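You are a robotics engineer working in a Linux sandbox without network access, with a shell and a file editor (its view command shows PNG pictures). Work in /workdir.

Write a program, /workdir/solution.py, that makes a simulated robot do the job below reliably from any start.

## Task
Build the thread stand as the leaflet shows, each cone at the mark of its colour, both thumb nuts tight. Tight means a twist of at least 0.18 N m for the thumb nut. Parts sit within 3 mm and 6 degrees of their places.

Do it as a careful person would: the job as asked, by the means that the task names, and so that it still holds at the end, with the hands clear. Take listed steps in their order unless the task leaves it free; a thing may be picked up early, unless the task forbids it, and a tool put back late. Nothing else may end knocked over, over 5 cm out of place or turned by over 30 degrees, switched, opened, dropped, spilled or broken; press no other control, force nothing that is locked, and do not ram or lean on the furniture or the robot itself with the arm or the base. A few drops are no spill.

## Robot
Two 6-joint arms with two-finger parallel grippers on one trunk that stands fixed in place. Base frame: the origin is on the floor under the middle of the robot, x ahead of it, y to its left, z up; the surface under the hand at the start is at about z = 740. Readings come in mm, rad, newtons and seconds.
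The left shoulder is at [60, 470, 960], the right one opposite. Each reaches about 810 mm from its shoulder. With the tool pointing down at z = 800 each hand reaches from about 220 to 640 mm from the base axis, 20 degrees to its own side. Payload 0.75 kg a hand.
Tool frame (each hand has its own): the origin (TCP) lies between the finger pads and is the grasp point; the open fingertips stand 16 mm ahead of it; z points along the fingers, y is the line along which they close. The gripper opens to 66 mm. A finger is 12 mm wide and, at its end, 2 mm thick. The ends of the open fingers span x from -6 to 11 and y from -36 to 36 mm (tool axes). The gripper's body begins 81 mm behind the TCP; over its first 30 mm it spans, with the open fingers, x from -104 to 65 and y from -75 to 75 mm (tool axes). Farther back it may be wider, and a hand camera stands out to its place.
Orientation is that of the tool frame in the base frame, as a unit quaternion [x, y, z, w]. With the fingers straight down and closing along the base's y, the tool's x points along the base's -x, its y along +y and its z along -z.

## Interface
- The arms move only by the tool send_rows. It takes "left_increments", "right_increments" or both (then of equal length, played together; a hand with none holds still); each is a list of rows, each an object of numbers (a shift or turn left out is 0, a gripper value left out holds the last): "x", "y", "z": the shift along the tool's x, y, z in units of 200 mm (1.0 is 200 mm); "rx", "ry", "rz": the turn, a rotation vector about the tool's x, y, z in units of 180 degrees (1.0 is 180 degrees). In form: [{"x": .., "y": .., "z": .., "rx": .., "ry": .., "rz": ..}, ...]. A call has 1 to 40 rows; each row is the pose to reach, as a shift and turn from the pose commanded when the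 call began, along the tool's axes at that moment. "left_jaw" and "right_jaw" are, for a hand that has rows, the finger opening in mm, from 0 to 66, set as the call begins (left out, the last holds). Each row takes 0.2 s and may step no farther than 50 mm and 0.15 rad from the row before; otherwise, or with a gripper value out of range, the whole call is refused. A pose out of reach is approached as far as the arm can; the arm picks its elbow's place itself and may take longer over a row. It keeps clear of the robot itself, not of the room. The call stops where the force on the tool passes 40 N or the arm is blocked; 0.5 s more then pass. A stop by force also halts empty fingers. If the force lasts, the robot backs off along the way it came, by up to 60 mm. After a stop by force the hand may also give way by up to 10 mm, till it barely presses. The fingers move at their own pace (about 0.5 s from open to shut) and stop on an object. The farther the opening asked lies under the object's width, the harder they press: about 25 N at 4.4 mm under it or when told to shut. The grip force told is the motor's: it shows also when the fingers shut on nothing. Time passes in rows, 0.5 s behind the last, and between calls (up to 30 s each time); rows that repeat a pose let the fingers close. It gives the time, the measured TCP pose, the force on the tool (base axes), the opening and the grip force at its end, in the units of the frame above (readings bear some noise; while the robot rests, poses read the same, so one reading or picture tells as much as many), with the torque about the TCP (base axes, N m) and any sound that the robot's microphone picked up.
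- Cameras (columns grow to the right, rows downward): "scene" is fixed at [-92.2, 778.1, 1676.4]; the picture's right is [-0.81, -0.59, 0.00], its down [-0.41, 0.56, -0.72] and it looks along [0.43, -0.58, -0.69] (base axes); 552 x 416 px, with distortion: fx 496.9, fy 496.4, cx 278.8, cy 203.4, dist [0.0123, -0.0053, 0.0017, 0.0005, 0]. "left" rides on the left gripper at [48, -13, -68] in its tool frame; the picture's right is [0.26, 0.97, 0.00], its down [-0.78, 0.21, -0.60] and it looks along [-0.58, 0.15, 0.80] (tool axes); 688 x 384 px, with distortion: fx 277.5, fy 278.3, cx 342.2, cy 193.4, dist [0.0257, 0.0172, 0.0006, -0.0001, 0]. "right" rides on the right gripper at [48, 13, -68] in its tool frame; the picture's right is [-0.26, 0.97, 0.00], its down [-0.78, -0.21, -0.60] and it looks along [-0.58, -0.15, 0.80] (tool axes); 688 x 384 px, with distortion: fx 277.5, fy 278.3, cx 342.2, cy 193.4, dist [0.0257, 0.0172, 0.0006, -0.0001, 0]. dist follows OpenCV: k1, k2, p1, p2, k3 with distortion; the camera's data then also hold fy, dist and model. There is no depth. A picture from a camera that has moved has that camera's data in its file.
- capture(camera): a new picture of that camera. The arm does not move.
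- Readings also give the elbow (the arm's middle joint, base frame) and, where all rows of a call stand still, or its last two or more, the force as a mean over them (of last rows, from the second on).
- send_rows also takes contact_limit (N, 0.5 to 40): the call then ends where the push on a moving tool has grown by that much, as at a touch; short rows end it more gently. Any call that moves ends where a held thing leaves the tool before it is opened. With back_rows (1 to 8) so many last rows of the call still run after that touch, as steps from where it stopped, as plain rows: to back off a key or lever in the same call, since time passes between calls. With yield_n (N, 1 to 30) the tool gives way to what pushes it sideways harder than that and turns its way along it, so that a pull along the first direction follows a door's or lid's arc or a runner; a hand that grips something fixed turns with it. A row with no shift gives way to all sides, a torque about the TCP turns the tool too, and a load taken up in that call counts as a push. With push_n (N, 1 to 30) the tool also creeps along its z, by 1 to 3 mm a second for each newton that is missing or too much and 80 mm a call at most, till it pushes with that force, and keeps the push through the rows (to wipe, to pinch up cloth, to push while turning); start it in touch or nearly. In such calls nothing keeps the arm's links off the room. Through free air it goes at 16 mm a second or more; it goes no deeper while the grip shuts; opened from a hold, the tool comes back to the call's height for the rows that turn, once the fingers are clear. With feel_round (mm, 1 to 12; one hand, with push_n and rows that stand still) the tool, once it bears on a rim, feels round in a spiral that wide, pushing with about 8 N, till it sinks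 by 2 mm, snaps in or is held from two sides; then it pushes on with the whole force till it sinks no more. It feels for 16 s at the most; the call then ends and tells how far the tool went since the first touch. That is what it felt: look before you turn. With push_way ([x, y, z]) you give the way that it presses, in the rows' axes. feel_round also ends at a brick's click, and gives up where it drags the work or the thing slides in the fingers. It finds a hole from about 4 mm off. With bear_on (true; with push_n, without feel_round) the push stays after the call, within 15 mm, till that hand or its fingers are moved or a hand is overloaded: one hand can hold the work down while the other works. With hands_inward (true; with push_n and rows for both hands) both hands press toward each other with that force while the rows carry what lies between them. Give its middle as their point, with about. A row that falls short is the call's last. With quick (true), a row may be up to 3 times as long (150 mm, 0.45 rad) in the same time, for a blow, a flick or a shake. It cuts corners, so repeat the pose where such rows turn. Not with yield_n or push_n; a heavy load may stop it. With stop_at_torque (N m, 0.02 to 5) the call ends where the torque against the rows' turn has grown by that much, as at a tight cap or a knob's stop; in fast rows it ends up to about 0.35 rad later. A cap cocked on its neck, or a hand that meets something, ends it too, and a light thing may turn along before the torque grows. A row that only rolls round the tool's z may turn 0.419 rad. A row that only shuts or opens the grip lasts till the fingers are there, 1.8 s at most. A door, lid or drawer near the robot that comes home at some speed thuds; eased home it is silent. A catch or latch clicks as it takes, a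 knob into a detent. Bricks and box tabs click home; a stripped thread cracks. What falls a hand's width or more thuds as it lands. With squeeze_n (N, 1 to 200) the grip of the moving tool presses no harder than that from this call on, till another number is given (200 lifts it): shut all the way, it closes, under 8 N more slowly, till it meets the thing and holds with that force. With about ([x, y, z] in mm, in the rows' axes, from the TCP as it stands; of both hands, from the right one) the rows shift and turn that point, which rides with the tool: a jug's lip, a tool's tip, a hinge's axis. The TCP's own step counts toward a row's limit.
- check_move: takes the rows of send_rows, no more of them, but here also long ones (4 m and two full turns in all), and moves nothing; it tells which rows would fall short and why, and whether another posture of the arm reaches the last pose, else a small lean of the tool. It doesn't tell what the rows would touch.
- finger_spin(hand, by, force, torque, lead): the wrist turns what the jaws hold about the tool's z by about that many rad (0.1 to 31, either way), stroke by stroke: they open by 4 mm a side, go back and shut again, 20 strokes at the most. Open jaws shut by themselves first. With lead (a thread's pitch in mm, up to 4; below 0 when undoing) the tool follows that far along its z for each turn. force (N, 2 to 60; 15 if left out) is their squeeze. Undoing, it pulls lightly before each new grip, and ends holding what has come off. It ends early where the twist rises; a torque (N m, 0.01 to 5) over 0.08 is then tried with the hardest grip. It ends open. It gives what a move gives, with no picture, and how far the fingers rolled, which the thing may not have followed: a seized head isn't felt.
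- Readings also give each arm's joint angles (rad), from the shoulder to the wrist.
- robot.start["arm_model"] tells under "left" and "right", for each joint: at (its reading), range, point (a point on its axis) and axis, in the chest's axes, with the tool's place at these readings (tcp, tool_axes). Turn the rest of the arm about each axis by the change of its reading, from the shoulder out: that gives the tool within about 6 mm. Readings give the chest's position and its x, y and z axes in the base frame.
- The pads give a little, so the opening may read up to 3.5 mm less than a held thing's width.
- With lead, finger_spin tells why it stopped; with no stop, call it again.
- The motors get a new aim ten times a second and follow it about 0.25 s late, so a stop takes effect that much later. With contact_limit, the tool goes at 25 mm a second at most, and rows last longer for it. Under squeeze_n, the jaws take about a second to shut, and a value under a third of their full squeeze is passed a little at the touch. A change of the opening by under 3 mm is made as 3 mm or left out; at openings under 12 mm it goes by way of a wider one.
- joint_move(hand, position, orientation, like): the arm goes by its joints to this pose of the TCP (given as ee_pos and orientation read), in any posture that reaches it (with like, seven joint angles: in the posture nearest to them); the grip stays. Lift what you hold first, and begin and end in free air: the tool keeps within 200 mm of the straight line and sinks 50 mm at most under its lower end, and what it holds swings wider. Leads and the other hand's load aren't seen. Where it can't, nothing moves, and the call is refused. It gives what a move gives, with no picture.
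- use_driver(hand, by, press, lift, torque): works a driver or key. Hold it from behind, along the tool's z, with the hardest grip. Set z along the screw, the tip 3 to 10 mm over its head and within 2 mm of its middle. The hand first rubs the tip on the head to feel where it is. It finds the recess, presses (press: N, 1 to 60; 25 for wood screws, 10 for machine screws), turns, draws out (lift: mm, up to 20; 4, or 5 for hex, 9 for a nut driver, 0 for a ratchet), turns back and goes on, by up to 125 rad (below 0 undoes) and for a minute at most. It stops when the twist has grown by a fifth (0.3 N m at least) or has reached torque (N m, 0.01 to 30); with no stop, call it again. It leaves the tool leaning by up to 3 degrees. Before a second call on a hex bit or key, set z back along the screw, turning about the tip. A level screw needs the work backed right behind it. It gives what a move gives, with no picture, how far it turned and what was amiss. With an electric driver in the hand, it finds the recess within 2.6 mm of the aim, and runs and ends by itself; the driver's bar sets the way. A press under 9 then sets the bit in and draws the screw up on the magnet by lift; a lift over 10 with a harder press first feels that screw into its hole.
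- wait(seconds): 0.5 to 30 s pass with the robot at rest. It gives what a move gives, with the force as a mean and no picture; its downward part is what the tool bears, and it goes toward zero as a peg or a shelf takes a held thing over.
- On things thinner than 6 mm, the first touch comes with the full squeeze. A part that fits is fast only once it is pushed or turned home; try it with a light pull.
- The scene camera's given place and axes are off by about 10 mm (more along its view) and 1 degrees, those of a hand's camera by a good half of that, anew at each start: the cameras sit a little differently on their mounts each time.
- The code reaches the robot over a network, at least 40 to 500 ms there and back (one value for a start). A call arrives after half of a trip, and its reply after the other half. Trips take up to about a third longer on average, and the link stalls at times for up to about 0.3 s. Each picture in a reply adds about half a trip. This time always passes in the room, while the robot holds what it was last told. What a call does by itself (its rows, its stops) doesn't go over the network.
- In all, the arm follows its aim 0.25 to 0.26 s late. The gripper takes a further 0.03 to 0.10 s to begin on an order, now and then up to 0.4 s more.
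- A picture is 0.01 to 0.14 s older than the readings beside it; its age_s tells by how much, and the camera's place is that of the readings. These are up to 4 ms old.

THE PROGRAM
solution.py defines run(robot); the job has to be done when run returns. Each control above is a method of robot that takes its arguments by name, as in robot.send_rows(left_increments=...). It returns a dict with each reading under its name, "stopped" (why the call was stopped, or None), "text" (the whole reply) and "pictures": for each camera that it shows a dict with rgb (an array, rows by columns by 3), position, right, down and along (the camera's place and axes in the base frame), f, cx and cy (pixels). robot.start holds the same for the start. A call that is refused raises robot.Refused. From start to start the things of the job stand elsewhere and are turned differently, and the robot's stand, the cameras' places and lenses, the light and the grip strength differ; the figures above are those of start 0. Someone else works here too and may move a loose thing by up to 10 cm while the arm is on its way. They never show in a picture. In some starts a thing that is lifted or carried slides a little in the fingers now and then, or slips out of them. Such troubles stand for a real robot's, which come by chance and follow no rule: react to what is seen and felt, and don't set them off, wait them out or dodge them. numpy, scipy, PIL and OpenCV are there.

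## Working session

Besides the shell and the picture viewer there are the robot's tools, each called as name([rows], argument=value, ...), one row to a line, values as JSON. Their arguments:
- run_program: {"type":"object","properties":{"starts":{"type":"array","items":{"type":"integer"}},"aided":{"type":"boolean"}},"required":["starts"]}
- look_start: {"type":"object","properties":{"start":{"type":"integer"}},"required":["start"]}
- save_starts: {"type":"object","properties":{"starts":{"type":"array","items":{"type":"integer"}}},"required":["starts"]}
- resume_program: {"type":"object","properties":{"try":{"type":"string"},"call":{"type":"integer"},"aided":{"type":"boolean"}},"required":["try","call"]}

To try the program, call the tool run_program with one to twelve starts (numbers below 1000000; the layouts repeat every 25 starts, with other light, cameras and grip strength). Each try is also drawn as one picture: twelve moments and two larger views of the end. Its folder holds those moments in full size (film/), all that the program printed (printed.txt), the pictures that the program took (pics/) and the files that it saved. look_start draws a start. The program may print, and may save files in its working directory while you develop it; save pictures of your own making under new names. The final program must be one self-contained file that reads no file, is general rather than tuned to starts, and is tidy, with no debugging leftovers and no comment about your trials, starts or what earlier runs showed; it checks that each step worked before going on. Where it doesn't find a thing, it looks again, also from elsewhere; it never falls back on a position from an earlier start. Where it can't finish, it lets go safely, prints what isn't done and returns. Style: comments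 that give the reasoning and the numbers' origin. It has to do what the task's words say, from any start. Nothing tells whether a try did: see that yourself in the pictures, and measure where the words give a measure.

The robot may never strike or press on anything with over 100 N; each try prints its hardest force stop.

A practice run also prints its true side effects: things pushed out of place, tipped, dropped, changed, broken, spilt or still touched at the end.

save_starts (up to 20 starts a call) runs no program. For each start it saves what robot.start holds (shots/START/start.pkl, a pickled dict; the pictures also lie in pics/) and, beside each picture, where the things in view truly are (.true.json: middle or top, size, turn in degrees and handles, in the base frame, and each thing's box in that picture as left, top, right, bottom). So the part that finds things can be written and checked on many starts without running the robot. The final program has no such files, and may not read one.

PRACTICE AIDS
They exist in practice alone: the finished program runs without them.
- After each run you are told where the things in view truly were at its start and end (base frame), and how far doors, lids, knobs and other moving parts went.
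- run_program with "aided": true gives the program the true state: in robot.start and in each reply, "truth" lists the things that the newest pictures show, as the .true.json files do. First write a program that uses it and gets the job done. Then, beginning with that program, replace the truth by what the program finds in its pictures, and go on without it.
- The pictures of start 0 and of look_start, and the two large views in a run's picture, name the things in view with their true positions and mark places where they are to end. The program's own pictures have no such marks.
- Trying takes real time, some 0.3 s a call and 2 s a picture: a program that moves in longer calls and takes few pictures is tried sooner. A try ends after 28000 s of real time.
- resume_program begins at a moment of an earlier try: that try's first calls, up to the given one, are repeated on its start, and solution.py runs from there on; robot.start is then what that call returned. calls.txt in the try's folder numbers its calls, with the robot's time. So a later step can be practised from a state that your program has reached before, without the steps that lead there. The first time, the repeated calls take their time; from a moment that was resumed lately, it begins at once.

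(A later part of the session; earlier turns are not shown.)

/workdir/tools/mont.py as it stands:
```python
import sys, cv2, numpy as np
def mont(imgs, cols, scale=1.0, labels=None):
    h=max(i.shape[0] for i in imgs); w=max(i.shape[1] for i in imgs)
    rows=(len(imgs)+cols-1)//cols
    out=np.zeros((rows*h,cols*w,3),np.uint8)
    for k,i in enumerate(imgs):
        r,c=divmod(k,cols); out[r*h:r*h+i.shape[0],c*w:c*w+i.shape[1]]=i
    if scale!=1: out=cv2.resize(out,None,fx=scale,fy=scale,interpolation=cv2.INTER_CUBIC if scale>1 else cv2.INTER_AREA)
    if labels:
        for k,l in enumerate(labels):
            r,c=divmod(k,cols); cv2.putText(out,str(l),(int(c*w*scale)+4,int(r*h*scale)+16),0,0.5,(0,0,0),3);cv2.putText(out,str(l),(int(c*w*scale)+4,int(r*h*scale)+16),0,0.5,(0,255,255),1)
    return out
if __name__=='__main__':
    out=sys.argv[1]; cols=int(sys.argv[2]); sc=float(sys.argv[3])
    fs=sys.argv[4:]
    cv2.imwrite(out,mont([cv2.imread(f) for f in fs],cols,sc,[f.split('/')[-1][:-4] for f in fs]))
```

run_program(starts=[1], aided=true)

```text
start 1: the program ran to its end; ended at 18 s after 20 calls; force stops 0; side effects: none; picture: runs/003_start1/film.png
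truly, at the start (base frame, mm): thread stand foot middle [448.0, 104.0, 797.0], turned -91.0 degrees; square post middle [550.0, 303.0, 866.0], turned -90.0 degrees; square post middle [610.0, 303.0, 866.0], turned -90.0 degrees; cone dish middle [312.0, -195.0, 750.0], turned 51.0 degrees; cone holder middle [559.0, 103.0, 757.0], turned -8.0 degrees; binding thread cone middle [604.0, 399.0, 824.0], turned -84.0 degrees; cone dish middle [497.0, -173.0, 750.0], turned -88.0 degrees; cone holder middle [587.0, 180.0, 757.0], turned -175.0 degrees; binding thread cone middle [313.0, 411.0, 824.0], turned 136.0 degrees; cone dish middle [690.0, -244.0, 750.0], turned 95.0 degrees; cone holder middle [610.0, 98.0, 757.0], turned 67.0 degrees; binding thread cone middle [453.0, 406.0, 824.0], turned 3.0 degrees; thread guide bar middle [316.0, 116.0, 758.0], turned -78.0 degrees; thumb nut middle [549.0, -10.0, 749.0], turned -81.0 degrees; thumb nut middle [588.0, -212.0, 749.0], turned 104.0 degrees; chain divider middle [430.0, -340.0, 755.0], turned -88.0 degrees
truly, at the end (base frame, mm): thread stand foot middle [448.0, 104.0, 797.0], turned -91.0 degrees; square post middle [550.0, 303.0, 866.0], turned -90.0 degrees; square post middle [610.0, 303.0, 866.0], turned -90.0 degrees; cone dish middle [312.0, -195.0, 750.0], turned 51.0 degrees; cone holder middle [559.0, 103.0, 757.0], turned -8.0 degrees; binding thread cone middle [604.0, 399.0, 824.0], turned -84.0 degrees; cone dish middle [497.0, -173.0, 750.0], turned -88.0 degrees; cone holder middle [587.0, 180.0, 757.0], turned -175.0 degrees; binding thread cone middle [313.0, 411.0, 824.0], turned 136.0 degrees; cone dish middle [690.0, -244.0, 750.0], turned 95.0 degrees; cone holder middle [610.0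, 98.0, 757.0], turned 67.0 degrees; binding thread cone middle [453.0, 406.0, 824.0], turned 3.0 degrees; thread guide bar middle [316.0, 116.0, 758.0], turned -78.0 degrees; thumb nut middle [549.0, -10.0, 749.0], turned -81.0 degrees; thumb nut middle [588.0, -212.0, 749.0], turned 104.0 degrees; bar rest middle [316.0, 116.0, 747.0], turned -78.0 degrees
': 'binding thread cone', 'centre': [313.0, 411.0, 824.0], 'size': [94.0, 94.0, 168.0], 'yaw': 136.0, 'tilt': 0, 'foot_top_z': [740.0, 908.0]}, {'name': 'cone dish', 'centre': [690.0, -244.0, 750.0], 'size': [108.0, 108.0, 21.0], 'yaw': 95.0, 'tilt': 0, 'foot_top_z': [740.0, 761.0]}, {'name': 'cone holder', 'centre': [610.0, 98.0, 757.0], 'size': [30.0, 30.0, 34.0], 'yaw': 67.0, 'tilt': 0, 'foot_top_z': [740.0, 774.0]}, {'name': 'binding thread cone', 'centre': [453.0, 406.0, 824.0], 'size': [94.0, 94.0, 168.0], 'yaw': 3.0, 'tilt': 0, 'foot_top_z': [740.0, 908.0]}, {'name': 'thread guide bar', 'centre': [316.0, 116.0, 758.0], 'size': [404.0, 24.0, 8.0], 'yaw': -78.0, 'tilt': 0, 'foot_top_z': [754.0, 762.0]}, {'name': 'thumb nut', 'centre': [549.0, -10.0, 749.0], 'size': [28.0, 28.0, 19.0], 'yaw': -81.0, 'tilt': 0, 'foot_top_z': [740.0, 759.0]}, {'name': 'thumb nut', 'centre': [588.0, -212.0, 749.0], 'size': [28.0, 28.0, 19.0], 'yaw': 104.0, 'tilt': 0, 'foot_top_z': [740.0, 759.0]}, {'name': 'chain divider', 'centre': [430.0, -340.0, 755.0], 'size': [18.0, 12.0, 29.0], 'yaw': -88.0, 'tilt': 0, 'foot_top_z': [740.0, 769.0]}]}
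snap ['left'] real 1.3
taken
left go [ 560.  100. 1040.] err [-51.7  -0.6  16.6] [-1.02 -0.32 -4.5 ] F [-1.2, 2.2, -0.7] gap 65.9 None [] t 3.2 real 1.0
snap ['left'] real 1.0
left go [ 640.  170. 1030.] err [-125.8  -64.3   21.8] [-0.65 -0.01 -4.46] F [-1.4, 1.6, 0.2] gap 65.9 None [] t 4.3 real 0.7
snap ['left'] real 1.1
left go [ 640.   60. 1030.] err [-125.7   39.4   12.2] [ 1.69  9.63 -4.45] F [1.7, -1.5, 1.3] gap 65.9 None [] t 5.5 real 0.9
snap ['left'] real 1.4
left go [ 640.  -20. 1030.] err [-128.7  103.3   10.2] [ 3.61 17.57 -4.31] F [0.7, 0.8, 0.0] gap 65.9 None [] t 6.7 real 1.0
snap ['left'] real 0.9
left go [620.  60. 930.] err [-148.4  107.3   16.9] [ 3.67 17.56 -4.5 ] F [4.6, -3.6, 0.3] gap 65.9 None [] t 8.7 real 1.5
snap ['left'] real 1.1
left go [620. 160. 930.] err [-142.   106.9   21.4] [ 3.38 18.04 -4.59] F [4.4, -2.0, 0.2] gap 65.9 None [] t 10.4 real 1.2
snap ['left'] real 1.1
left go [ 450.  100. 1060.] err [-97.5 112.9  61.7] [ 3.95 17.7  -4.14] F [0.1, 0.0, -2.0] gap 65.9 None [] t 13.0 real 2.1
left go [300. 100. 900.] err [-138.4  132.9  122.7] [ 3.8  16.46 -4.49] F [1.9, -2.8, 0.3] gap 65.9 None [] t 15.2 real 2.0
snap ['left'] real 1.3
left go [330. 100. 830.] err [-160.6  136.5  116.3] [ 3.81 16.59 -4.25] F [1.2, -3.4, -0.2] gap 65.9 None [] t 17.0 real 1.4
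snap ['left'] real 1.8
snap ['scene'] real 1.0
```

```bash
cd /workdir; ls runs/003_start1 runs/003_start1/*/; cut -c1-900 runs/003_start1/printed.txt | head -50; cat runs/003_start1/calls.txt | cut -c1-200
```

```text
runs/003_start1:
calls.txt
film
film.png
log.pkl
pics
printed.txt
solution.py

runs/003_start1/film/:
00_0s.png
01_0s.png
02_5s.png
03_5s.png
04_11s.png
05_11s.png
06_17s.png
07_17s.png
08_17s.png
09_17s.png
10_18s.png
11_18s.png

runs/003_start1/pics/:
000_left.json
000_left.png
000_right.json
000_right.png
000_scene.json
000_scene.png
002_left.json
002_left.png
004_left.json
004_left.png
006_left.json
006_left.png
009_left.json
009_left.png
011_left.json
011_left.png
013_left.json
013_left.png
015_left.json
015_left.png
019_left.json
019_left.png
022_left.json
022_left.png
023_scene.json
023_scene.png
/workdir/runs/003_start1 ['.link', 'solution.py', 'printed.txt', 'pics'] True ['Refused', 'start']
left go [ 450.  100. 1060.] err [-4.5  1.6  4.5] [-0.59  0.16 -0.07] F [-4.4, 4.5, -2.1] gap 65.9 None [] t 1.6 real 1.5
time_s: 1.6
left_ee_pos: [445.5, 101.6, 1064.5]
left_orientation: [0.172, 0.976, -0.028, 0.128]
left_wrist_force: [-4.4, 4.5, -2.1]
left_wrist_torque: [0.05, 0.06, -0.02]
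left_finger_gap: 65.9
left_gripper_force: 0.1
left_joint angles: [0.801, 0.48, 0.0, 0.892, -0.105, 1.529, 0.443]
left_elbow: [193.0, 332.0, 1198.9]
right_ee_pos: [411.7, -285.1, 1035.0]
right_orientation: [-0.002, 1.0, -0.004, -0.005]
right_wrist_force: [0.1, 0.6, -0.4]
right_wrist_torque: [0.01, -0.06, -0.01]
right_finger_gap: 65.9
right_gripper_force: 0.0
right_joint angles: [0.483, 0.138, 0.0, 1.482, -0.002, 1.536, 0.48]
right_elbow: [149.2, -422.9, 1249.0]
left joints allow a turn about the tool's z of: [3.491, -2.618]
chest position: [0.1, -0.1, 960.1]
chest axes: [[1.0, 0.0, 0.0], [0.0, 1.0, 0.0], [0.0, 0.0, 1.0]]
{'stopped': None, 'time_s': 1.6, 'left_ee_pos': [445.5, 101.6, 1064.5], 'left_orientation': [0.172, 0.976, -0.028, 0.128], 'left_wrist_force': [-4.4, 4.5, -2.1], 'left_wrist_torque': [0.05, 0.06, -0.02], 'left_finger_gap': 65.9, 'left_gripper_force': 0.1, 'left_joint angles': [0.801, 0.48, 0.0, 0.892, -0.105, 1.529, 0.443], 'left_elbow': [193.0, 332.0, 1198.9], 'right_ee_pos': [411.7, -285.1, 1035.0], 'right_orientation': [-0.002, 1.0, -0.004, -0.005], 'right_wrist_force': [0.1, 0.6, -0.4], 'right_wrist_torque': [0.01, -0.06, -0.01], 'right_finger_gap': 65.9, 'right_gripper_force': 0.0, 'right_joint angles': [0.483, 0.138, 0.0, 1.482, -0.002, 1.536, 0.48], 'right_elbow': [149.2, -422.9, 1249.0], "left joints allow a turn about the tool's z of": [3.491, -2.618], 'chest position': [0.1, -0.1, 960.1], 'chest axes': [[1.0, 0.0, 0.0], [0.0, 1.0, 0.0], [0.0, 0.0, 1.0]], 'truth': [{'name': 'thr
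snap ['left'] real 1.3
taken
left go [ 560.  100. 1040.] err [-51.7  -0.6  16.6] [-1.02 -0.32 -4.5 ] F [-1.2, 2.2, -0.7] gap 65.9 None [] t 3.2 real 1.0
snap ['left'] real 1.0
left go [ 640.  170. 1030.] err [-125.8  -64.3   21.8] [-0.65 -0.01 -4.46] F [-1.4, 1.6, 0.2] gap 65.9 None [] t 4.3 real 0.7
snap ['left'] real 1.1
left go [ 640.   60. 1030.] err [-125.7   39.4   12.2] [ 1.69  9.63 -4.45] F [1.7, -1.5, 1.3] gap 65.9 None [] t 5.5 real 0.9
snap ['left'] real 1.4
left go [ 640.  -20. 1030.] err [-128.7  103.3   10.2] [ 3.61 17.57 -4.31] F [0.7, 0.8, 0.0] gap 65.9 None [] t 6.7 real 1.0
snap ['left'] real 0.9
left go [620.  60. 930.] err [-148.4  107.3   16.9] [ 3.67 17.56 -4.5 ] F [4.6, -3.6, 0.3] gap 65.9 None [] t 8.7 real 1.5
snap ['left'] real 1.1
left go [620. 160. 930.] err [-142.   106.9   21.4] [ 3.38 18.04 -4.59] F [4.4, -2.0, 0.2] gap 65.9 None [] t 10.4 real 1.2
snap ['left'] real 1.1
left go [ 450.  100. 1060.] err [-97.5 112.9  61.7] [ 3.95 17.7  -4.14] F [0.1, 0.0, -2.0] gap 65.9 None [] t 13.0 real 2.1
left go [300. 100. 900.] err [-138.4  132.9  122.7] [ 3.8  16.46 -4.49] F [1.9, -2.8, 0.3] gap 65.9 None [] t 15.2 real 2.0
snap ['left'] real 1.3
left go [330. 100. 830.] err [-160.6  136.5  116.3] [ 3.81 16.59 -4.25] F [1.2, -3.4, -0.2] gap 65.9 None [] t 17.0 real 1.4
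snap ['left'] real 1.8
snap ['scene'] real 1.0
1 1.6 s send_rows
2 1.8 s capture
3 3.2 s send_rows
4 3.4 s capture
5 4.3 s send_rows
6 4.5 s capture
7 5.5 s send_rows
8 5.6 s capture
9 6.7 s send_rows
10 6.8 s capture
11 8.7 s send_rows
12 8.9 s capture
13 10.4 s send_rows
14 10.6 s capture
15 13.0 s send_rows
16 15.2 s send_rows
17 15.4 s capture
18 17.0 s send_rows
19 17.1 s capture
20 17.4 s capture
```

View /workdir/runs/003_start1/film.png

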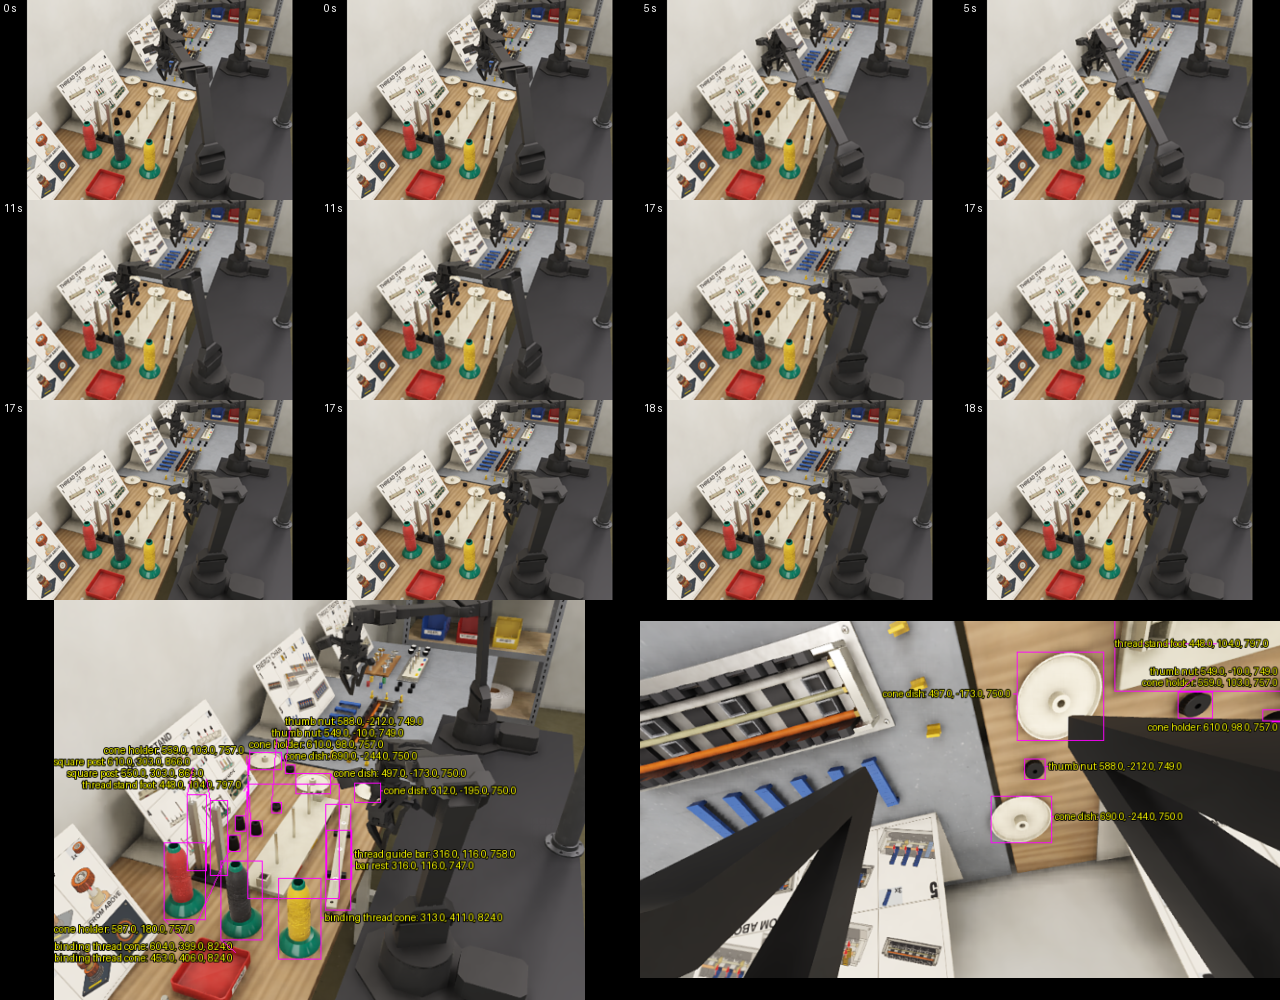

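```bash
cd /workdir; python3 - <<'EOF'
import cv2,sys,glob
sys.path.insert(0,'tools')
from mont import mont
fs=sorted(glob.glob('runs/003_start1/pics/0*_left.png'))[1:]
cv2.imwrite('v/a.png',mont([cv2.imread(f)[::-1,::-1] for f in fs],3,0.9,[f[-12:] for f in fs]))
EOF
```

```text
(no output)
```

View /workdir/v/a.png

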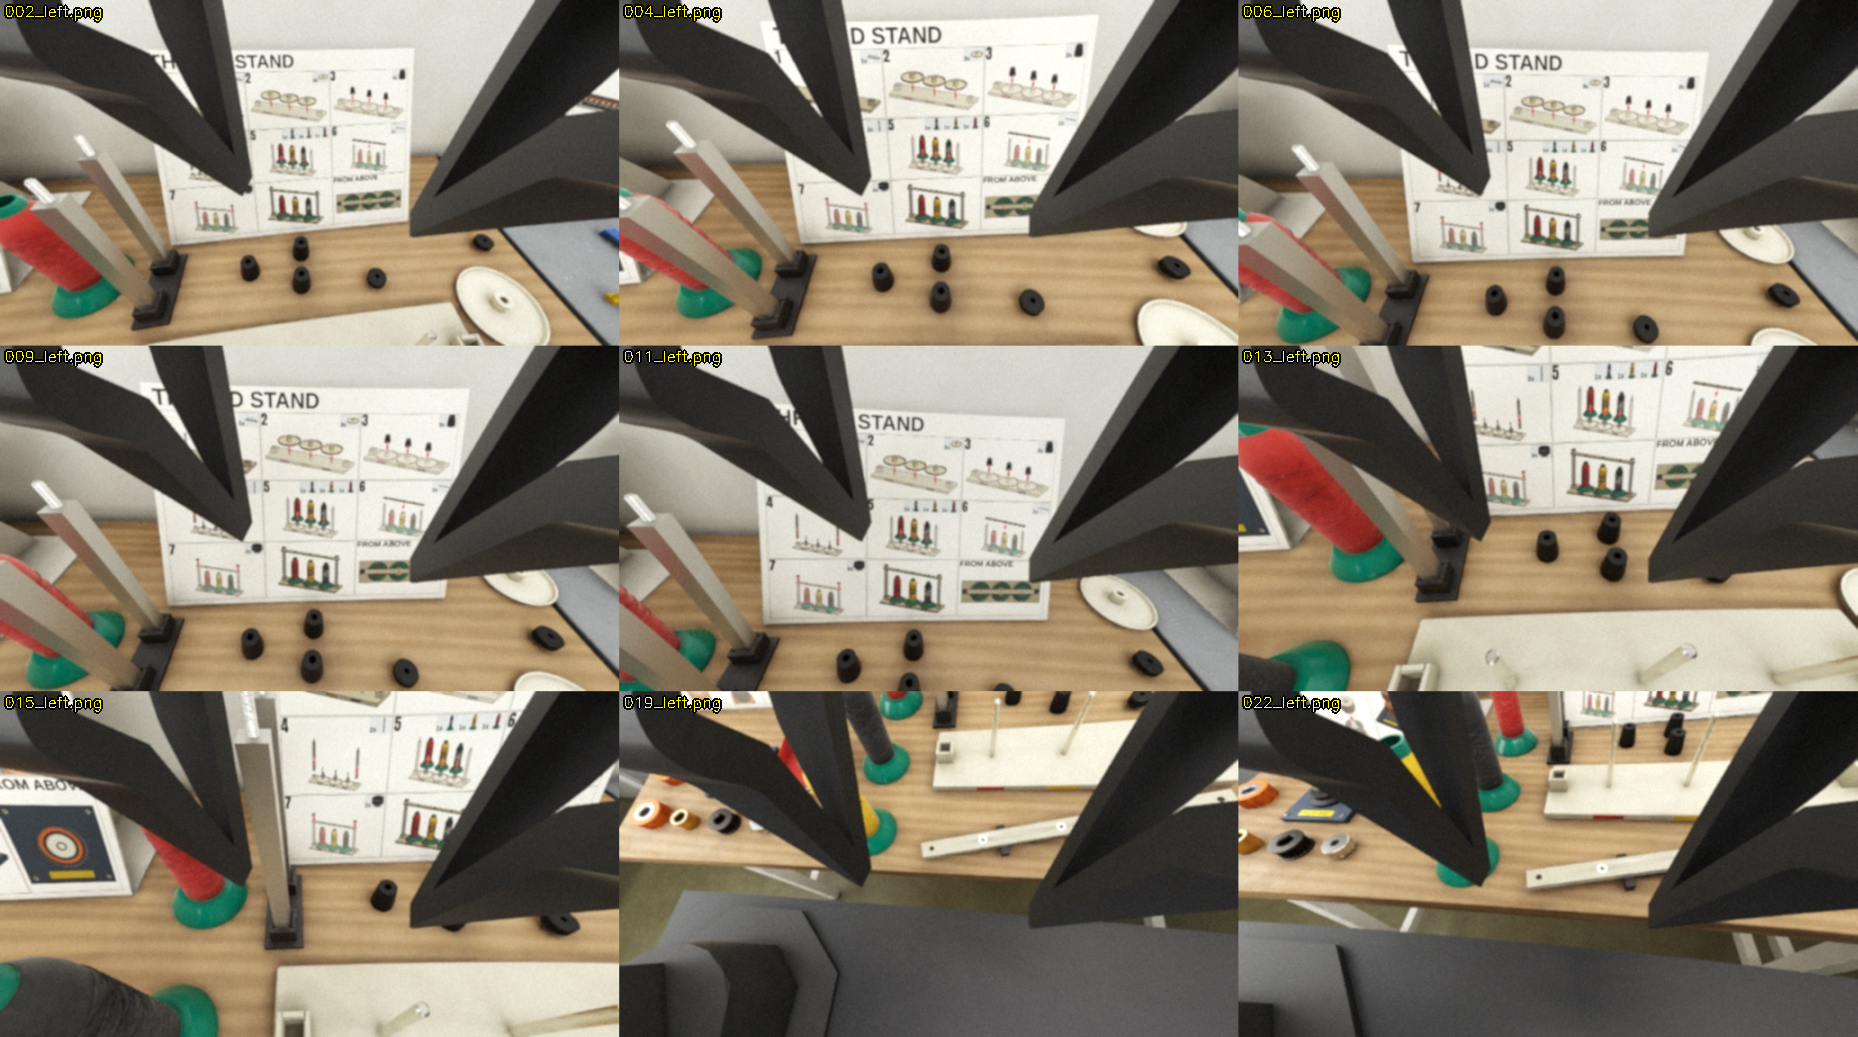

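```bash
cd /workdir; cat > tools/base.py <<'EOF'
import numpy as np, cv2, json, pickle, time
from scipy.spatial.transform import Rotation as Rot
np.set_printoptions(precision=2, suppress=True, linewidth=160)
def Rz(a): c,s=np.cos(a),np.sin(a); return np.array([[c,-s,0],[s,c,0],[0,0,1.]])
def Ry(a): c,s=np.cos(a),np.sin(a); return np.array([[c,0,s],[0,1,0],[-s,0,c]])
def tool_R(azim, lean, roll=0.0):
    return Rz(np.radians(azim))@Ry(np.pi-np.radians(lean))@Rz(np.radians(roll))
SH={'left':np.array([60,470,960.]),'right':np.array([60,-470,960.])}
LO=np.array([-3.054,-1.815,0.2,-3.054,-1.83,-3.054]); HI=np.array([3.054,1.2217,3.106,3.054,2.199,3.054])
LT=199.8
def canon(side,q7):
    s=-1 if side=='left' else 1
    return np.array([s*q7[0],q7[1],q7[3],s*q7[4],q7[5],s*q7[6]])
def fk(side,q):
    A=Rz(q[0])@Ry(q[1]); B=A@Ry(q[2]); R=B@Rz(q[3])@Ry(q[4])@Rz(q[5])
    return SH[side]+A@[59.55,0,300]+B@[0,0,300]+R[:,2]*LT,R
def ik(side,p,R):
    w=np.array(p,float)-R[:,2]*LT-SH[side]; a=np.arctan2(w[1],w[0]); r=np.hypot(w[0],w[1]); d=np.linalg.norm(w)
    L1=np.hypot(59.55,300); off=np.arctan2(59.55,300)
    c=(d*d-L1*L1-9e4)/(2*L1*300)
    if abs(c)>1: return None
    e=np.arccos(c); q1=np.arctan2(r,w[2])-np.arctan2(300*np.sin(e),L1+300*np.cos(e))-off; q2=e+off
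    M=(Rz(a)@Ry(q1+q2)).T@R
    q=np.array([a,q1,q2,np.arctan2(M[1,2],M[0,2]),np.arccos(np.clip(M[2,2],-1,1)),np.arctan2(M[2,1],-M[2,0])])
    return q if np.all(q>LO) and np.all(q<HI) else None
def az(side,p): return np.degrees(np.arctan2(p[1]-SH[side][1],p[0]-60))
class Hand:
    def __init__(s,robot,side,log):
        s.r=robot; s.side=side; s.log=log; s.take(robot.start); s.cp=s.p.copy(); s.cR=s.R.copy()
    def take(s,o):
        s.o=o; s.p=np.array(o[s.side+'_ee_pos']); s.R=Rot.from_quat(o[s.side+'_orientation']).as_matrix(); s.q=canon(s.side,o[s.side+'_joint angles'])
    def row(s,p,R):
        d=s.cR.T@(np.array(p,float)-s.cp); w=Rot.from_matrix(s.cR.T@R).as_rotvec()
        return dict(zip(('x','y','z','rx','ry','rz'),map(float,np.r_[d/200,w/np.pi])))
    def line(s,p,R,step=30,ang=0.12,hold=0):
        d=np.array(p,float)-s.cp; w=Rot.from_matrix(s.cR.T@R).as_rotvec()
        n=int(max(1,np.ceil(np.linalg.norm(d)/step),np.ceil(np.linalg.norm(w)/ang)))
        return [(s.cp+d*k/n,s.cR@Rot.from_rotvec(w*k/n).as_matrix()) for k in list(range(1,n+1))+[n]*hold]
    def play(s,poses,jaw=None,**kw):
        for p,R in poses:
            if ik(s.side,p,R) is None: print('UNREACHABLE',p); return None
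        a={s.side+'_increments':[s.row(p,R) for p,R in poses]}
        if jaw is not None: a[s.side+'_jaw']=jaw
        t=time.time()
        o=s.r.send_rows(**a,**kw); s.take(o); s.cp,s.cR=poses[-1]
        print(s.side,'go',s.cp,'err',s.p-s.cp,'dq',(s.q-ik(s.side,s.cp,s.cR))*1000,'F',o[s.side+'_wrist_force'],'gap',o[s.side+'_finger_gap'],o['stopped'],'t',o['time_s'],'real %.1f'%(time.time()-t))
        s.log.append(('go',s.side,s.cp,s.cR,o))
        return o
    def go(s,p,R=None,jaw=None,step=30,ang=0.12,hold=0,**kw):
        return s.play(s.line(p,s.cR if R is None else R,step,ang,hold),jaw,**kw)
    def snap(s,cam=None):
        o=s.r.capture(camera=cam or s.side); s.log.append(('snap',cam or s.side,s.cp,s.cR,o)); print('snap',len([l for l in s.log if l[0]=='snap'])-1); return o
EOF
cat > tools/e2.py <<'EOF'
def run(robot):
    log=[]
    L=Hand(robot,'left',log); R=Hand(robot,'right',log)
    def v(H,p,lean,roll=0,a=None,jaw=None):
        if H.go(p,tool_R(az(H.side,p) if a is None else a,lean,roll),jaw=jaw,hold=1): H.snap()
    L.snap('scene')
    v(R,[468,-210,900],0); v(R,[468,-210,830],0); v(R,[468,-210,790],0); v(R,[450,-222,790],35); v(R,[430,-230,800],50)
    v(R,[468,-210,900],0)
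    v(R,[430,-110,900],0); v(R,[430,-110,850],0); v(R,[425,-115,815],0,a=0); v(R,[415,-115,840],25,a=0)
    v(R,[430,-110,900],0); v(R,[432,-40,900],5); v(R,[425,-45,885],25); v(R,[420,-60,880],50)
    v(R,[500,-70,900],30); v(R,[530,-50,830],30); v(R,[530,-50,790],30); v(R,[525,10,810],40); v(R,[530,15,800],45)
    v(R,[500,-70,900],30); v(R,[300,-110,900],0,a=0); v(R,[300,-105,810],0,a=0); v(R,[300,-30,810],0,a=0); v(R,[330,-30,830],20,a=0); v(R,[300,-30,920],0,a=0)
    v(R,[300,-200,1000],0); v(R,[300,-200,1000],0,jaw=30); v(R,[300,-200,1000],0,jaw=16); v(R,[300,-200,1000],0,jaw=0)
    L.go([380,500,1050],tool_R(0,0))
    v(L,[308,452,1000],0); v(L,[308,452,945],0); v(L,[250,452,960],10); v(L,[450,363,1020],10); v(L,[480,300,1040],20); v(L,[530,255,1030],25);v(L,[520,250,1010],50,a=0)
    v(L,[430,260,1040],20);v(L,[400,200,1000],0,a=0);v(L,[330,80,1000],0,a=0);v(L,[330,80,1100],0,a=0)
    L.snap('scene')
    pickle.dump(log,open('log.pkl','wb'))
EOF
cat tools/base.py tools/e2.py > solution.py
python3 - <<'EOF'
exec(open('/workdir/tools/base.py').read())
for s in range(4):
    d=pickle.load(open(f'/workdir/shots/{s}/start.pkl','rb'))
    for side in SH:
        q=canon(side,d['arm_model'][side]['at']); p,R=fk(side,q)
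        print(p-d[side+'_ee_pos'], p-d['arm_model'][side]['tcp']-[0,0,960], np.abs(R.T-d['arm_model'][side]['tool_axes']).max(), ik(side,p,R)-q)
EOF
```

```text
[-0.15 -0.    0.1 ] [-0.05 -0.    0.  ] 0.0008270220308637103 [0. 0. 0. 0. 0. 0.]
[ 0.04  0.05 -0.05] [-0.06  0.05 -0.05] 0.0008854546581542125 [-0. -0.  0. -0. -0. -0.]
[-0.1  -0.24 -0.12] [-0.1  -0.04 -0.02] 0.0008394982635815415 [-0. -0.  0. -0. -0. -0.]
[-0.07 -0.14 -0.  ] [-0.07  0.06 -0.  ] 0.0009535349648584282 [ 0. -0.  0. -0.  0.  0.]
[-0.05 -0.27 -0.06] [-0.05  0.03 -0.06] 0.0006644810028560086 [ 0.  0.  0.  0. -0.  0.]
[-0.1  -0.06 -0.01] [-0.1  -0.06 -0.01] 0.0007881771354680267 [ 0.  0. -0. -0.  0.  0.]
[ 0.02  0.04 -0.19] [-0.08  0.04 -0.09] 0.0008952797812457794 [-0.  0. -0.  0.  0. -0.]
[ 0.14  0.07 -0.39] [-0.06 -0.03 -0.09] 0.0008332415055334651 [ 0. -0.  0.  0.  0.  0.]
```

run_program(starts=[0], aided=true)

```text
start 0: the program ran to its end; ended at 64 s after 77 calls; force stops 0; side effects: none; picture: runs/004_start0/film.png
truly, at the start (base frame, mm): thread stand foot middle [437.0, 80.0, 797.0], turned -89.0 degrees; square post middle [546.0, 249.0, 866.0], turned -96.0 degrees; square post middle [605.0, 242.0, 866.0], turned -96.0 degrees; cone dish middle [323.0, -228.0, 750.0], turned -86.0 degrees; cone holder middle [693.0, 345.0, 757.0], turned -140.0 degrees; binding thread cone middle [591.0, 359.0, 824.0], turned -97.0 degrees; cone dish middle [468.0, -210.0, 750.0], turned -80.0 degrees; cone holder middle [538.0, 19.0, 757.0], turned 100.0 degrees; binding thread cone middle [308.0, 452.0, 824.0], turned 95.0 degrees; cone dish middle [676.0, -267.0, 750.0], turned 31.0 degrees; cone holder middle [579.0, 168.0, 757.0], turned 109.0 degrees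; binding thread cone middle [457.0, 363.0, 824.0], turned 6.0 degrees; thread guide bar middle [310.0, 89.0, 758.0], turned -91.0 degrees; thumb nut middle [596.0, -50.0, 749.0], turned -114.0 degrees; thumb nut middle [530.0, -49.0, 749.0], turned 83.0 degrees; toothed pulley middle [320.0, 645.0, 750.0], turned -90.0 degrees
truly, at the end (base frame, mm): thread stand foot middle [430.0, 73.0, 797.0], turned -91.0 degrees; square post middle [546.0, 249.0, 866.0], turned -96.0 degrees; square post middle [605.0, 242.0, 866.0], turned -96.0 degrees; cone dish middle [323.0, -228.0, 750.0], turned -86.0 degrees; cone holder middle [693.0, 345.0, 757.0], turned -140.0 degrees; binding thread cone middle [591.0, 359.0, 824.0], turned -97.0 degrees; cone dish middle [468.0, -210.0, 750.0], turned -80.0 degrees; cone holder middle [538.0, 19.0, 757.0], turned 100.0 degrees; binding thread cone middle [308.0, 452.0, 824.0], turned 95.0 degrees; cone dish middle [676.0, -267.0, 750.0], turned 31.0 degrees; cone holder middle [579.0, 168.0, 757.0], turned 109.0 degrees; binding thread cone middle [457.0, 363.0, 824.0], turned 6.0 degrees; thread guide bar middle [310.0, 89.0, 758.0], turned -91.0 degrees; thumb nut middle [596.0, -50.0, 749.0], turned -114.0 degrees; thumb nut middle [530.0, -49.0, 749.0], turned 83.0 degrees; chain divider middle [370.0, -390.0, 755.0], turned -85.0 degrees
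5] dq [ 1.55 33.36  2.9  -9.   -0.85  0.55] F [-0.4, 0.5, -1.3] gap 66.0 None t 36.7 real 1.1
snap 22
right go [ 300. -200. 1000.] err [ 2.4  3.  -5.6] dq [ 3.85 22.   -7.45 -7.   -4.14 10.  ] F [2.9, 2.8, 0.3] gap 66.0 None t 39.1 real 2.1
snap 23
right go [ 300. -200. 1000.] err [ 2.1  2.2 -5.3] dq [ 3.85 20.   -7.45 -7.   -2.14  2.  ] F [2.0, 2.7, -0.8] gap 29.9 None t 40.4 real 1.1
snap 24
right go [ 300. -200. 1000.] err [ 2.3  1.7 -5.3] dq [ 1.85 20.   -7.45 -5.   -0.14  0.  ] F [1.6, 2.2, 0.1] gap 16.1 None t 41.6 real 1.0
snap 25
right go [ 300. -200. 1000.] err [ 2.4  1.4 -5.2] dq [ 0.85 20.   -5.45 -5.   -0.14 -2.  ] F [2.0, 2.6, -0.5] gap 0.0 None t 42.9 real 1.2
snap 26
left go [ 380.  500. 1050.] err [-0.4  1.6 -9.3] dq [ 2.52 18.64 12.62  5.   -4.85  0.52] F [1.3, 0.8, -2.5] gap 66.0 None t 44.7 real 1.7
left go [ 308.  452. 1000.] err [ 0.6  1.5 -2.2] dq [-0.55 10.65 -2.23  9.    0.99 -7.  ] F [2.7, 0.6, 1.4] gap 66.0 None t 46.3 real 1.2
snap 27
left go [308. 452. 945.] err [0.9 0.7 3.9] dq [ -4.55 -12.83  -2.19  10.     1.42 -12.  ] F [-0.1, 0.7, 1.8] gap 66.0 None t 47.6 real 0.9
snap 28
left go [250. 452. 960.] err [ 2.3 -0.3 -0.8] dq [-13.55  10.28  -2.7   14.    -7.64 -21.  ] F [2.8, 0.0, -0.2] gap 66.0 None t 48.8 real 0.8
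snap 29
left go [ 450.  363. 1020.] err [-2.6  0.9 -1.2] dq [ -4.23  -8.19  14.37  12.    -4.24 -10.  ] F [-1.9, 1.3, -1.8] gap 66.0 None t 51.3 real 2.1
snap 30
left go [ 480.  300. 1040.] err [-3.7  2.3 -1.9] dq [ -4.4   -6.65  12.75  16.     4.37 -10.  ] F [-3.9, 1.7, -1.5] gap 66.0 None t 52.7 real 1.3
snap 31
left go [ 530.  255. 1030.] err [-3.3  2.  -2.6] dq [ -6.97  -4.29  10.87  23.     7.15 -14.  ] F [-3.1, 1.3, -1.3] gap 66.0 None t 54.2 real 1.3
snap 32
left go [ 520.  250. 1010.] err [  2.    0.4 -14.5] dq [-1.13 34.58 -3.33 14.23 11.1  -8.4 ] F [3.0, -1.3, -0.4] gap 66.0 None t 56.3 real 1.4
snap 33
left go [ 430.  260. 1040.] err [ -0.9  -0.5 -16.9] dq [-10.77  26.3   16.74  21.    -6.57 -12.  ] F [0.7, 0.1, -2.0] gap 66.0 None t 58.5 real 2.1
snap 34
left go [ 400.  200. 1000.] err [-1.4  2.5 -3.2] dq [-5.86 -1.24 13.54 19.   -2.89 -9.86] F [-2.5, 3.0, -1.7] gap 66.0 None t 60.6 real 2.0
snap 35
left go [ 330.   80. 1000.] err [ 0.6  4.1 -5.4] dq [-1.75 -1.43 18.79 17.   -5.95 -1.75] F [-2.3, 3.4, -1.1] gap 66.0 None t 62.4 real 1.4
snap 36
left go [ 330.   80. 1100.] err [-0.1  0.4 -6.6] dq [ -6.75  -1.38  28.96  17.   -13.18  -3.75] F [-2.8, 4.7, -3.0] gap 66.0 None t 64.1 real 1.2
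snap 37
snap 38
```

```bash
cd /workdir; head -52 runs/004_start0/printed.txt | grep -v ^snap | cut -c1-170; cat > tools/snaps.py <<'EOF'
import sys,pickle,cv2
sys.path.insert(0,'/workdir/tools')
from mont import mont
def snaps(run):
    log=pickle.load(open(f'/workdir/runs/{run}/log.pkl','rb'))
    return [l for l in log if l[0]=='snap']
if __name__=='__main__':
    S=snaps(sys.argv[1]); ids=eval('list('+sys.argv[2]+')'); cols=int(sys.argv[3]); sc=float(sys.argv[4])
    ims=[]
    for i in ids:
        l=S[i]; im=l[4]['pictures'][l[1]]['rgb'][:,:,::-1]
        ims.append(im if l[1]=='scene' else im[::-1,::-1])
    cv2.imwrite('/workdir/v/a.png',mont(ims,cols,sc,ids))
EOF
python3 tools/snaps.py 004_start0 "range(1,13)" 3 0.95
```

```text
right go [ 468. -210.  900.] err [-0.8 -2.2  2. ] dq [-3.36 -7.47  6.98  0.    1.9   3.  ] F [-4.3, -2.3, 0.8] gap 66.0 None t 2.5 real 2.4
right go [ 468. -210.  830.] err [3.6 0.9 6.8] dq [ -2.36  -4.54 -17.14  -0.    16.08   2.  ] F [1.1, 1.1, 1.1] gap 66.0 None t 4.0 real 1.4
right go [ 468. -210.  790.] err [3.4 1.  6.3] dq [ -2.36  -5.13 -14.83   2.    13.37   2.  ] F [0.4, -0.2, 1.0] gap 66.0 None t 5.3 real 1.2
UNREACHABLE [ 450. -222.  790.]
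UNREACHABLE [ 439.5 -225.   797.5]
right go [ 468. -210.  900.] err [ -1.8  -2.5 -15.7] dq [-3.36 34.53 -1.02 -0.    5.9   0.  ] F [-0.7, -1.0, -2.2] gap 66.0 None t 6.9 real 1.7
right go [ 430. -110.  900.] err [ 0.5 -1.8  2.2] dq [ -1.7  -10.43   8.87  -2.    -6.03   2.  ] F [-4.2, -4.2, -0.9] gap 66.0 None t 8.6 real 1.7
right go [ 430. -110.  850.] err [2.8 0.7 6.1] dq [-1.7  -7.31 -8.79 -2.    4.5   2.  ] F [0.5, -0.2, 0.4] gap 66.0 None t 9.8 real 1.2
right go [ 425. -115.  815.] err [2.9 1.3 6. ] dq [ -0.51  -2.97 -17.48  -5.    17.86  -3.51] F [-0.3, 0.6, 1.6] gap 66.0 None t 12.0 real 1.9
right go [ 415. -115.  840.] err [  0.9  -3.3 -11.9] dq [-3.57 29.87 -7.77 -6.12 10.03 -0.18] F [2.7, 3.5, -0.6] gap 66.0 None t 13.7 real 1.7
right go [ 430. -110.  900.] err [-0.4  0.2  2.9] dq [ 3.3  -6.43  1.87 -7.    0.97  5.  ] F [-3.6, -3.2, -0.5] gap 66.0 None t 16.2 real 2.1
right go [432. -40. 900.] err [ 0.8 -1.3  2. ] dq [-0.59 -2.98 -0.58 -7.    5.24  3.  ] F [-3.1, -4.6, -1.3] gap 66.0 None t 17.6 real 1.3
right go [425. -45. 885.] err [  1.3  -2.  -15.7] dq [ -2.2   35.23 -15.63  -7.    13.13   3.  ] F [3.8, 3.7, -0.3] gap 66.0 None t 19.1 real 1.2
UNREACHABLE [420. -60. 880.]
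right go [500. -70. 900.] err [-2.2 -1.9  0.5] dq [ 0.18 -6.67  6.31 -2.   10.36  0.  ] F [-3.7, -4.0, -0.1] gap 66.0 None t 20.5 real 1.3
right go [530. -50. 830.] err [-1.6 -1.9  1.3] dq [ 0.72 -6.76  4.26 -3.   12.5  -2.  ] F [-3.3, -3.1, 0.4] gap 66.0 None t 22.0 real 1.4
right go [530. -50. 790.] err [ 2.8  1.9 10.9] dq [  0.72 -13.11  -7.65  -2.     9.77   3.  ] F [1.0, 1.2, 4.8] gap 66.0 None t 23.2 real 1.2
right go [525.  10. 810.] err [ 1.1 -3.7  0.7] dq [ -3.27  -6.06   2.96 -12.    11.64   9.  ] F [-2.7, -2.9, 0.3] gap 66.0 None t 24.7 real 1.6
right go [530.  15. 800.] err [ 3.6 -0.9  6.5] dq [ -3.1   -6.5  -13.03 -21.    19.33  17.  ] F [0.8, 1.3, 1.1] gap 66.0 None t 25.8 real 1.2
right go [500. -70. 900.] err [ -0.6  -0.3 -17. ] dq [ 0.18 30.33 -0.69 -2.   -6.64 -2.  ] F [4.2, 3.3, -2.3] gap 66.0 None t 27.7 real 1.8
right go [ 300. -110.  900.] err [ 2.7 -0.7 -9.7] dq [ -1.79  28.2   -8.   -10.     1.21   0.21] F [3.0, 3.3, -0.8] gap 66.0 None t 30.4 real 2.5
right go [ 300. -105.  810.] err [3.9 0.  5.5] dq [ -3.14  -8.7   -6.55 -10.     6.65   0.86] F [1.2, 0.1, 2.2] gap 66.0 None t 32.1 real 1.3
right go [300. -30. 810.] err [ 3.1 -2.   1.1] dq [ -3.45  -3.94   2.4  -10.     0.95  -1.45] F [-1.6, -4.5, 0.9] gap 66.0 None t 33.5 real 1.5
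right go [330. -30. 830.] err [  1.6  -4.5 -14.5] dq [ -5.04  33.67 -10.74  -1.27  10.92  -6.81] F [1.7, 3.0, -0.8] gap 66.0 None t 35.0 real 1.4
right go [300. -30. 920.] err [ -0.7  -2.1 -17.5] dq [ 1.55 33.36  2.9  -9.   -0.85  0.55] F [-0.4, 0.5, -1.3] gap 66.0 None t 36.7 real 1.1
right go [ 300. -200. 1000.] err [ 2.4  3.  -5.6] dq [ 3.85 22.   -7.45 -7.   -4.14 10.  ] F [2.9, 2.8, 0.3] gap 66.0 None t 39.1 real 2.1
right go [ 300. -200. 1000.] err [ 2.1  2.2 -5.3] dq [ 3.85 20.   -7.45 -7.   -2.14  2.  ] F [2.0, 2.7, -0.8] gap 29.9 None t 40.4 real 1.1
```

View /workdir/v/a.png

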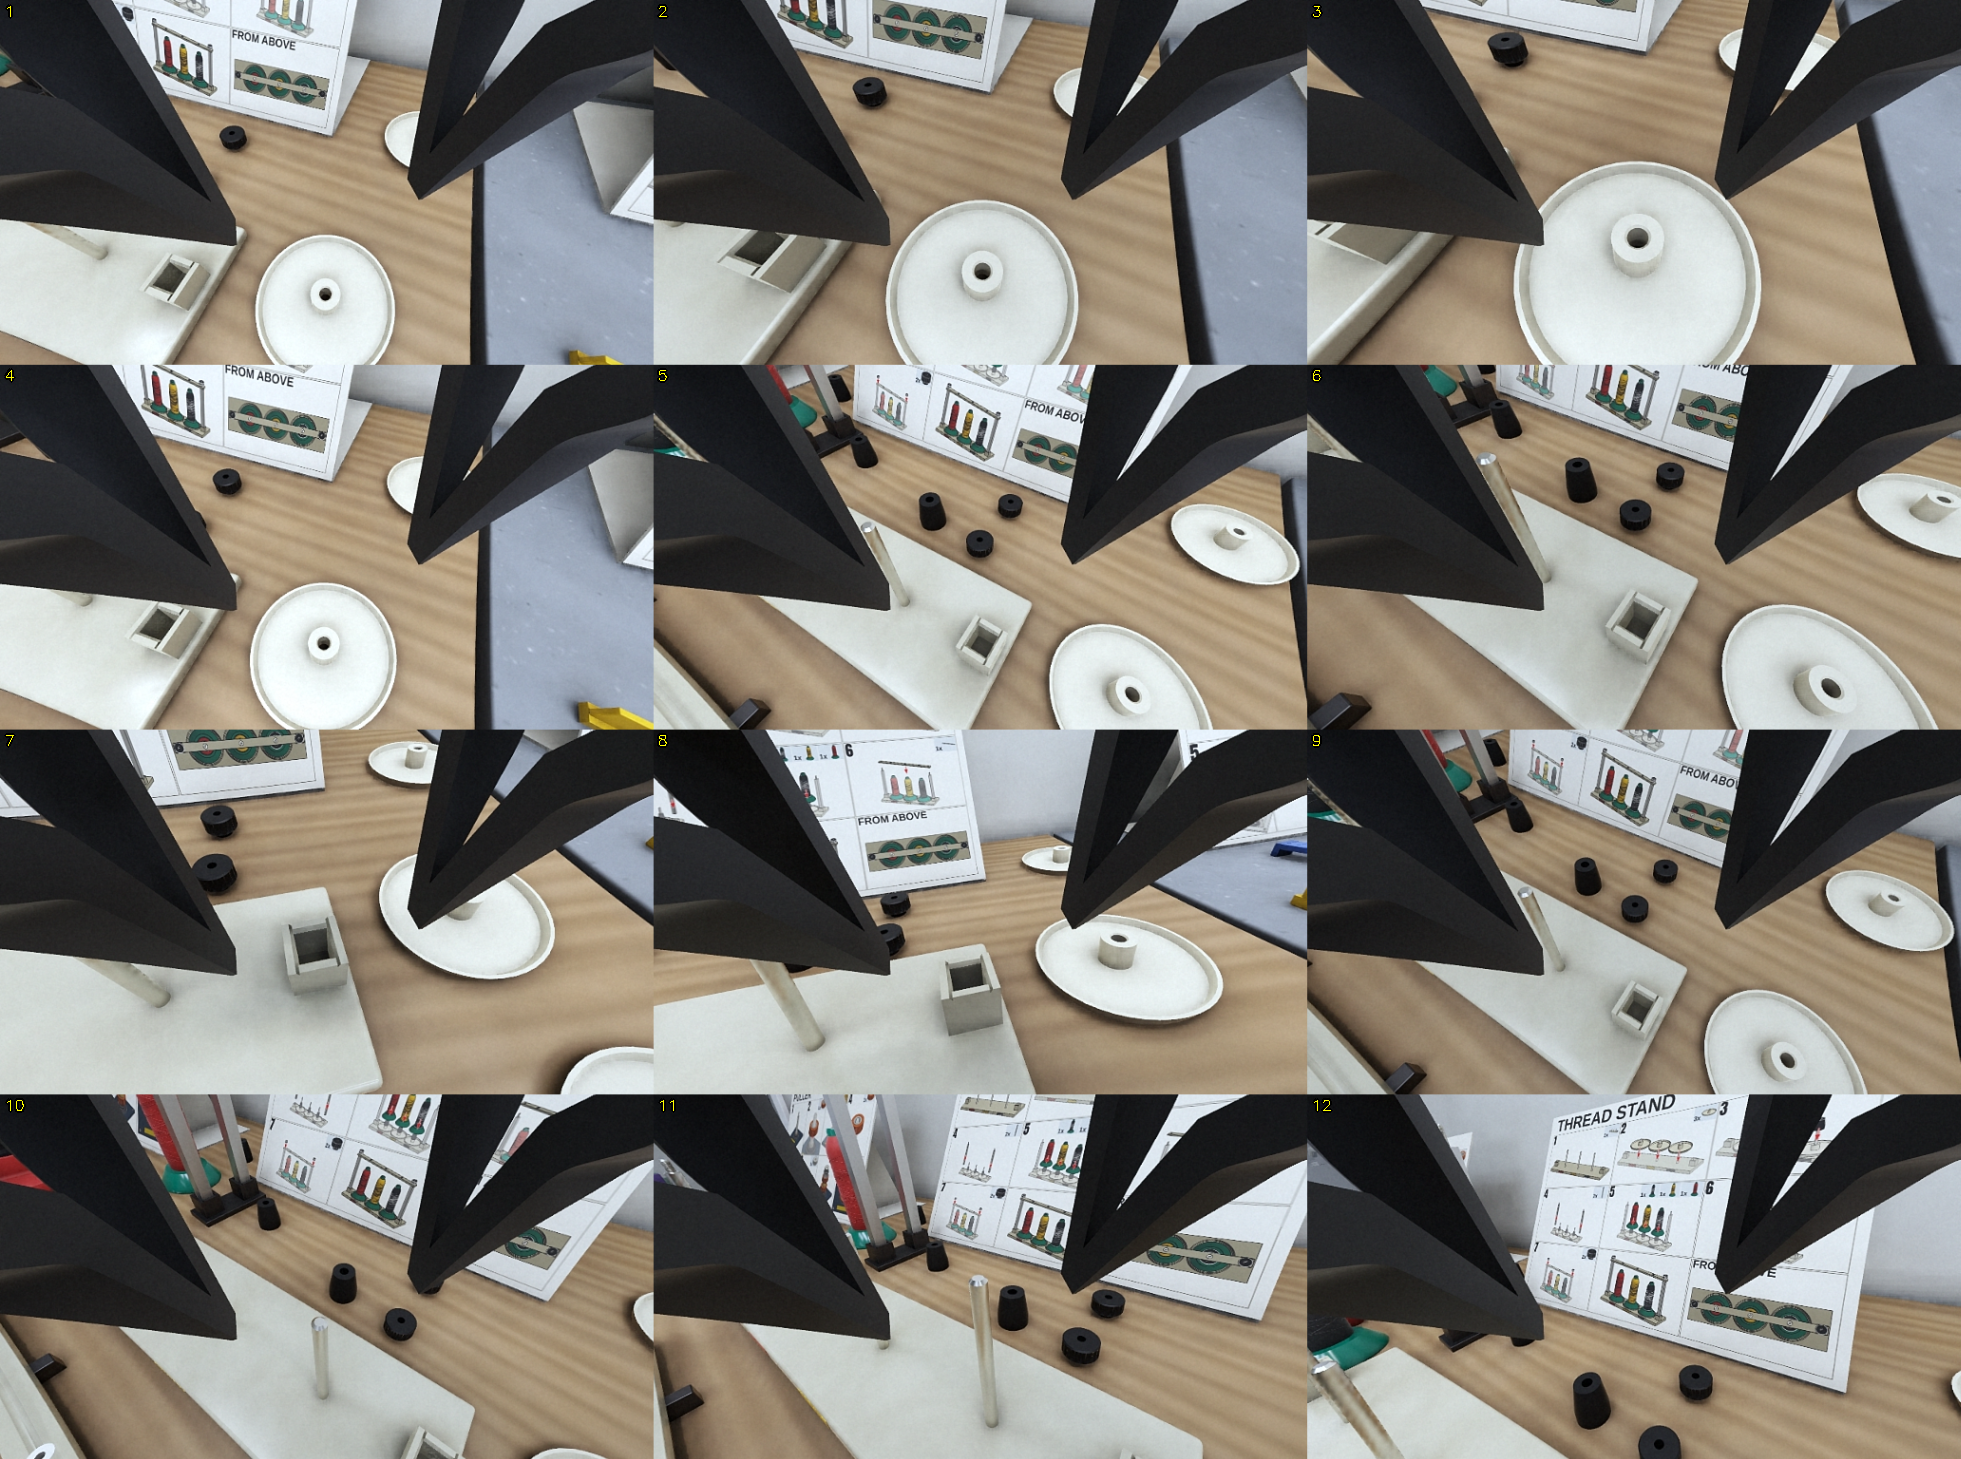

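```bash
cd /workdir; python3 tools/snaps.py 004_start0 "[14,16,19,20,21,24,25,26,28,29,32,33,34,36,37]" 3 0.9
```

```text
(no output)
```

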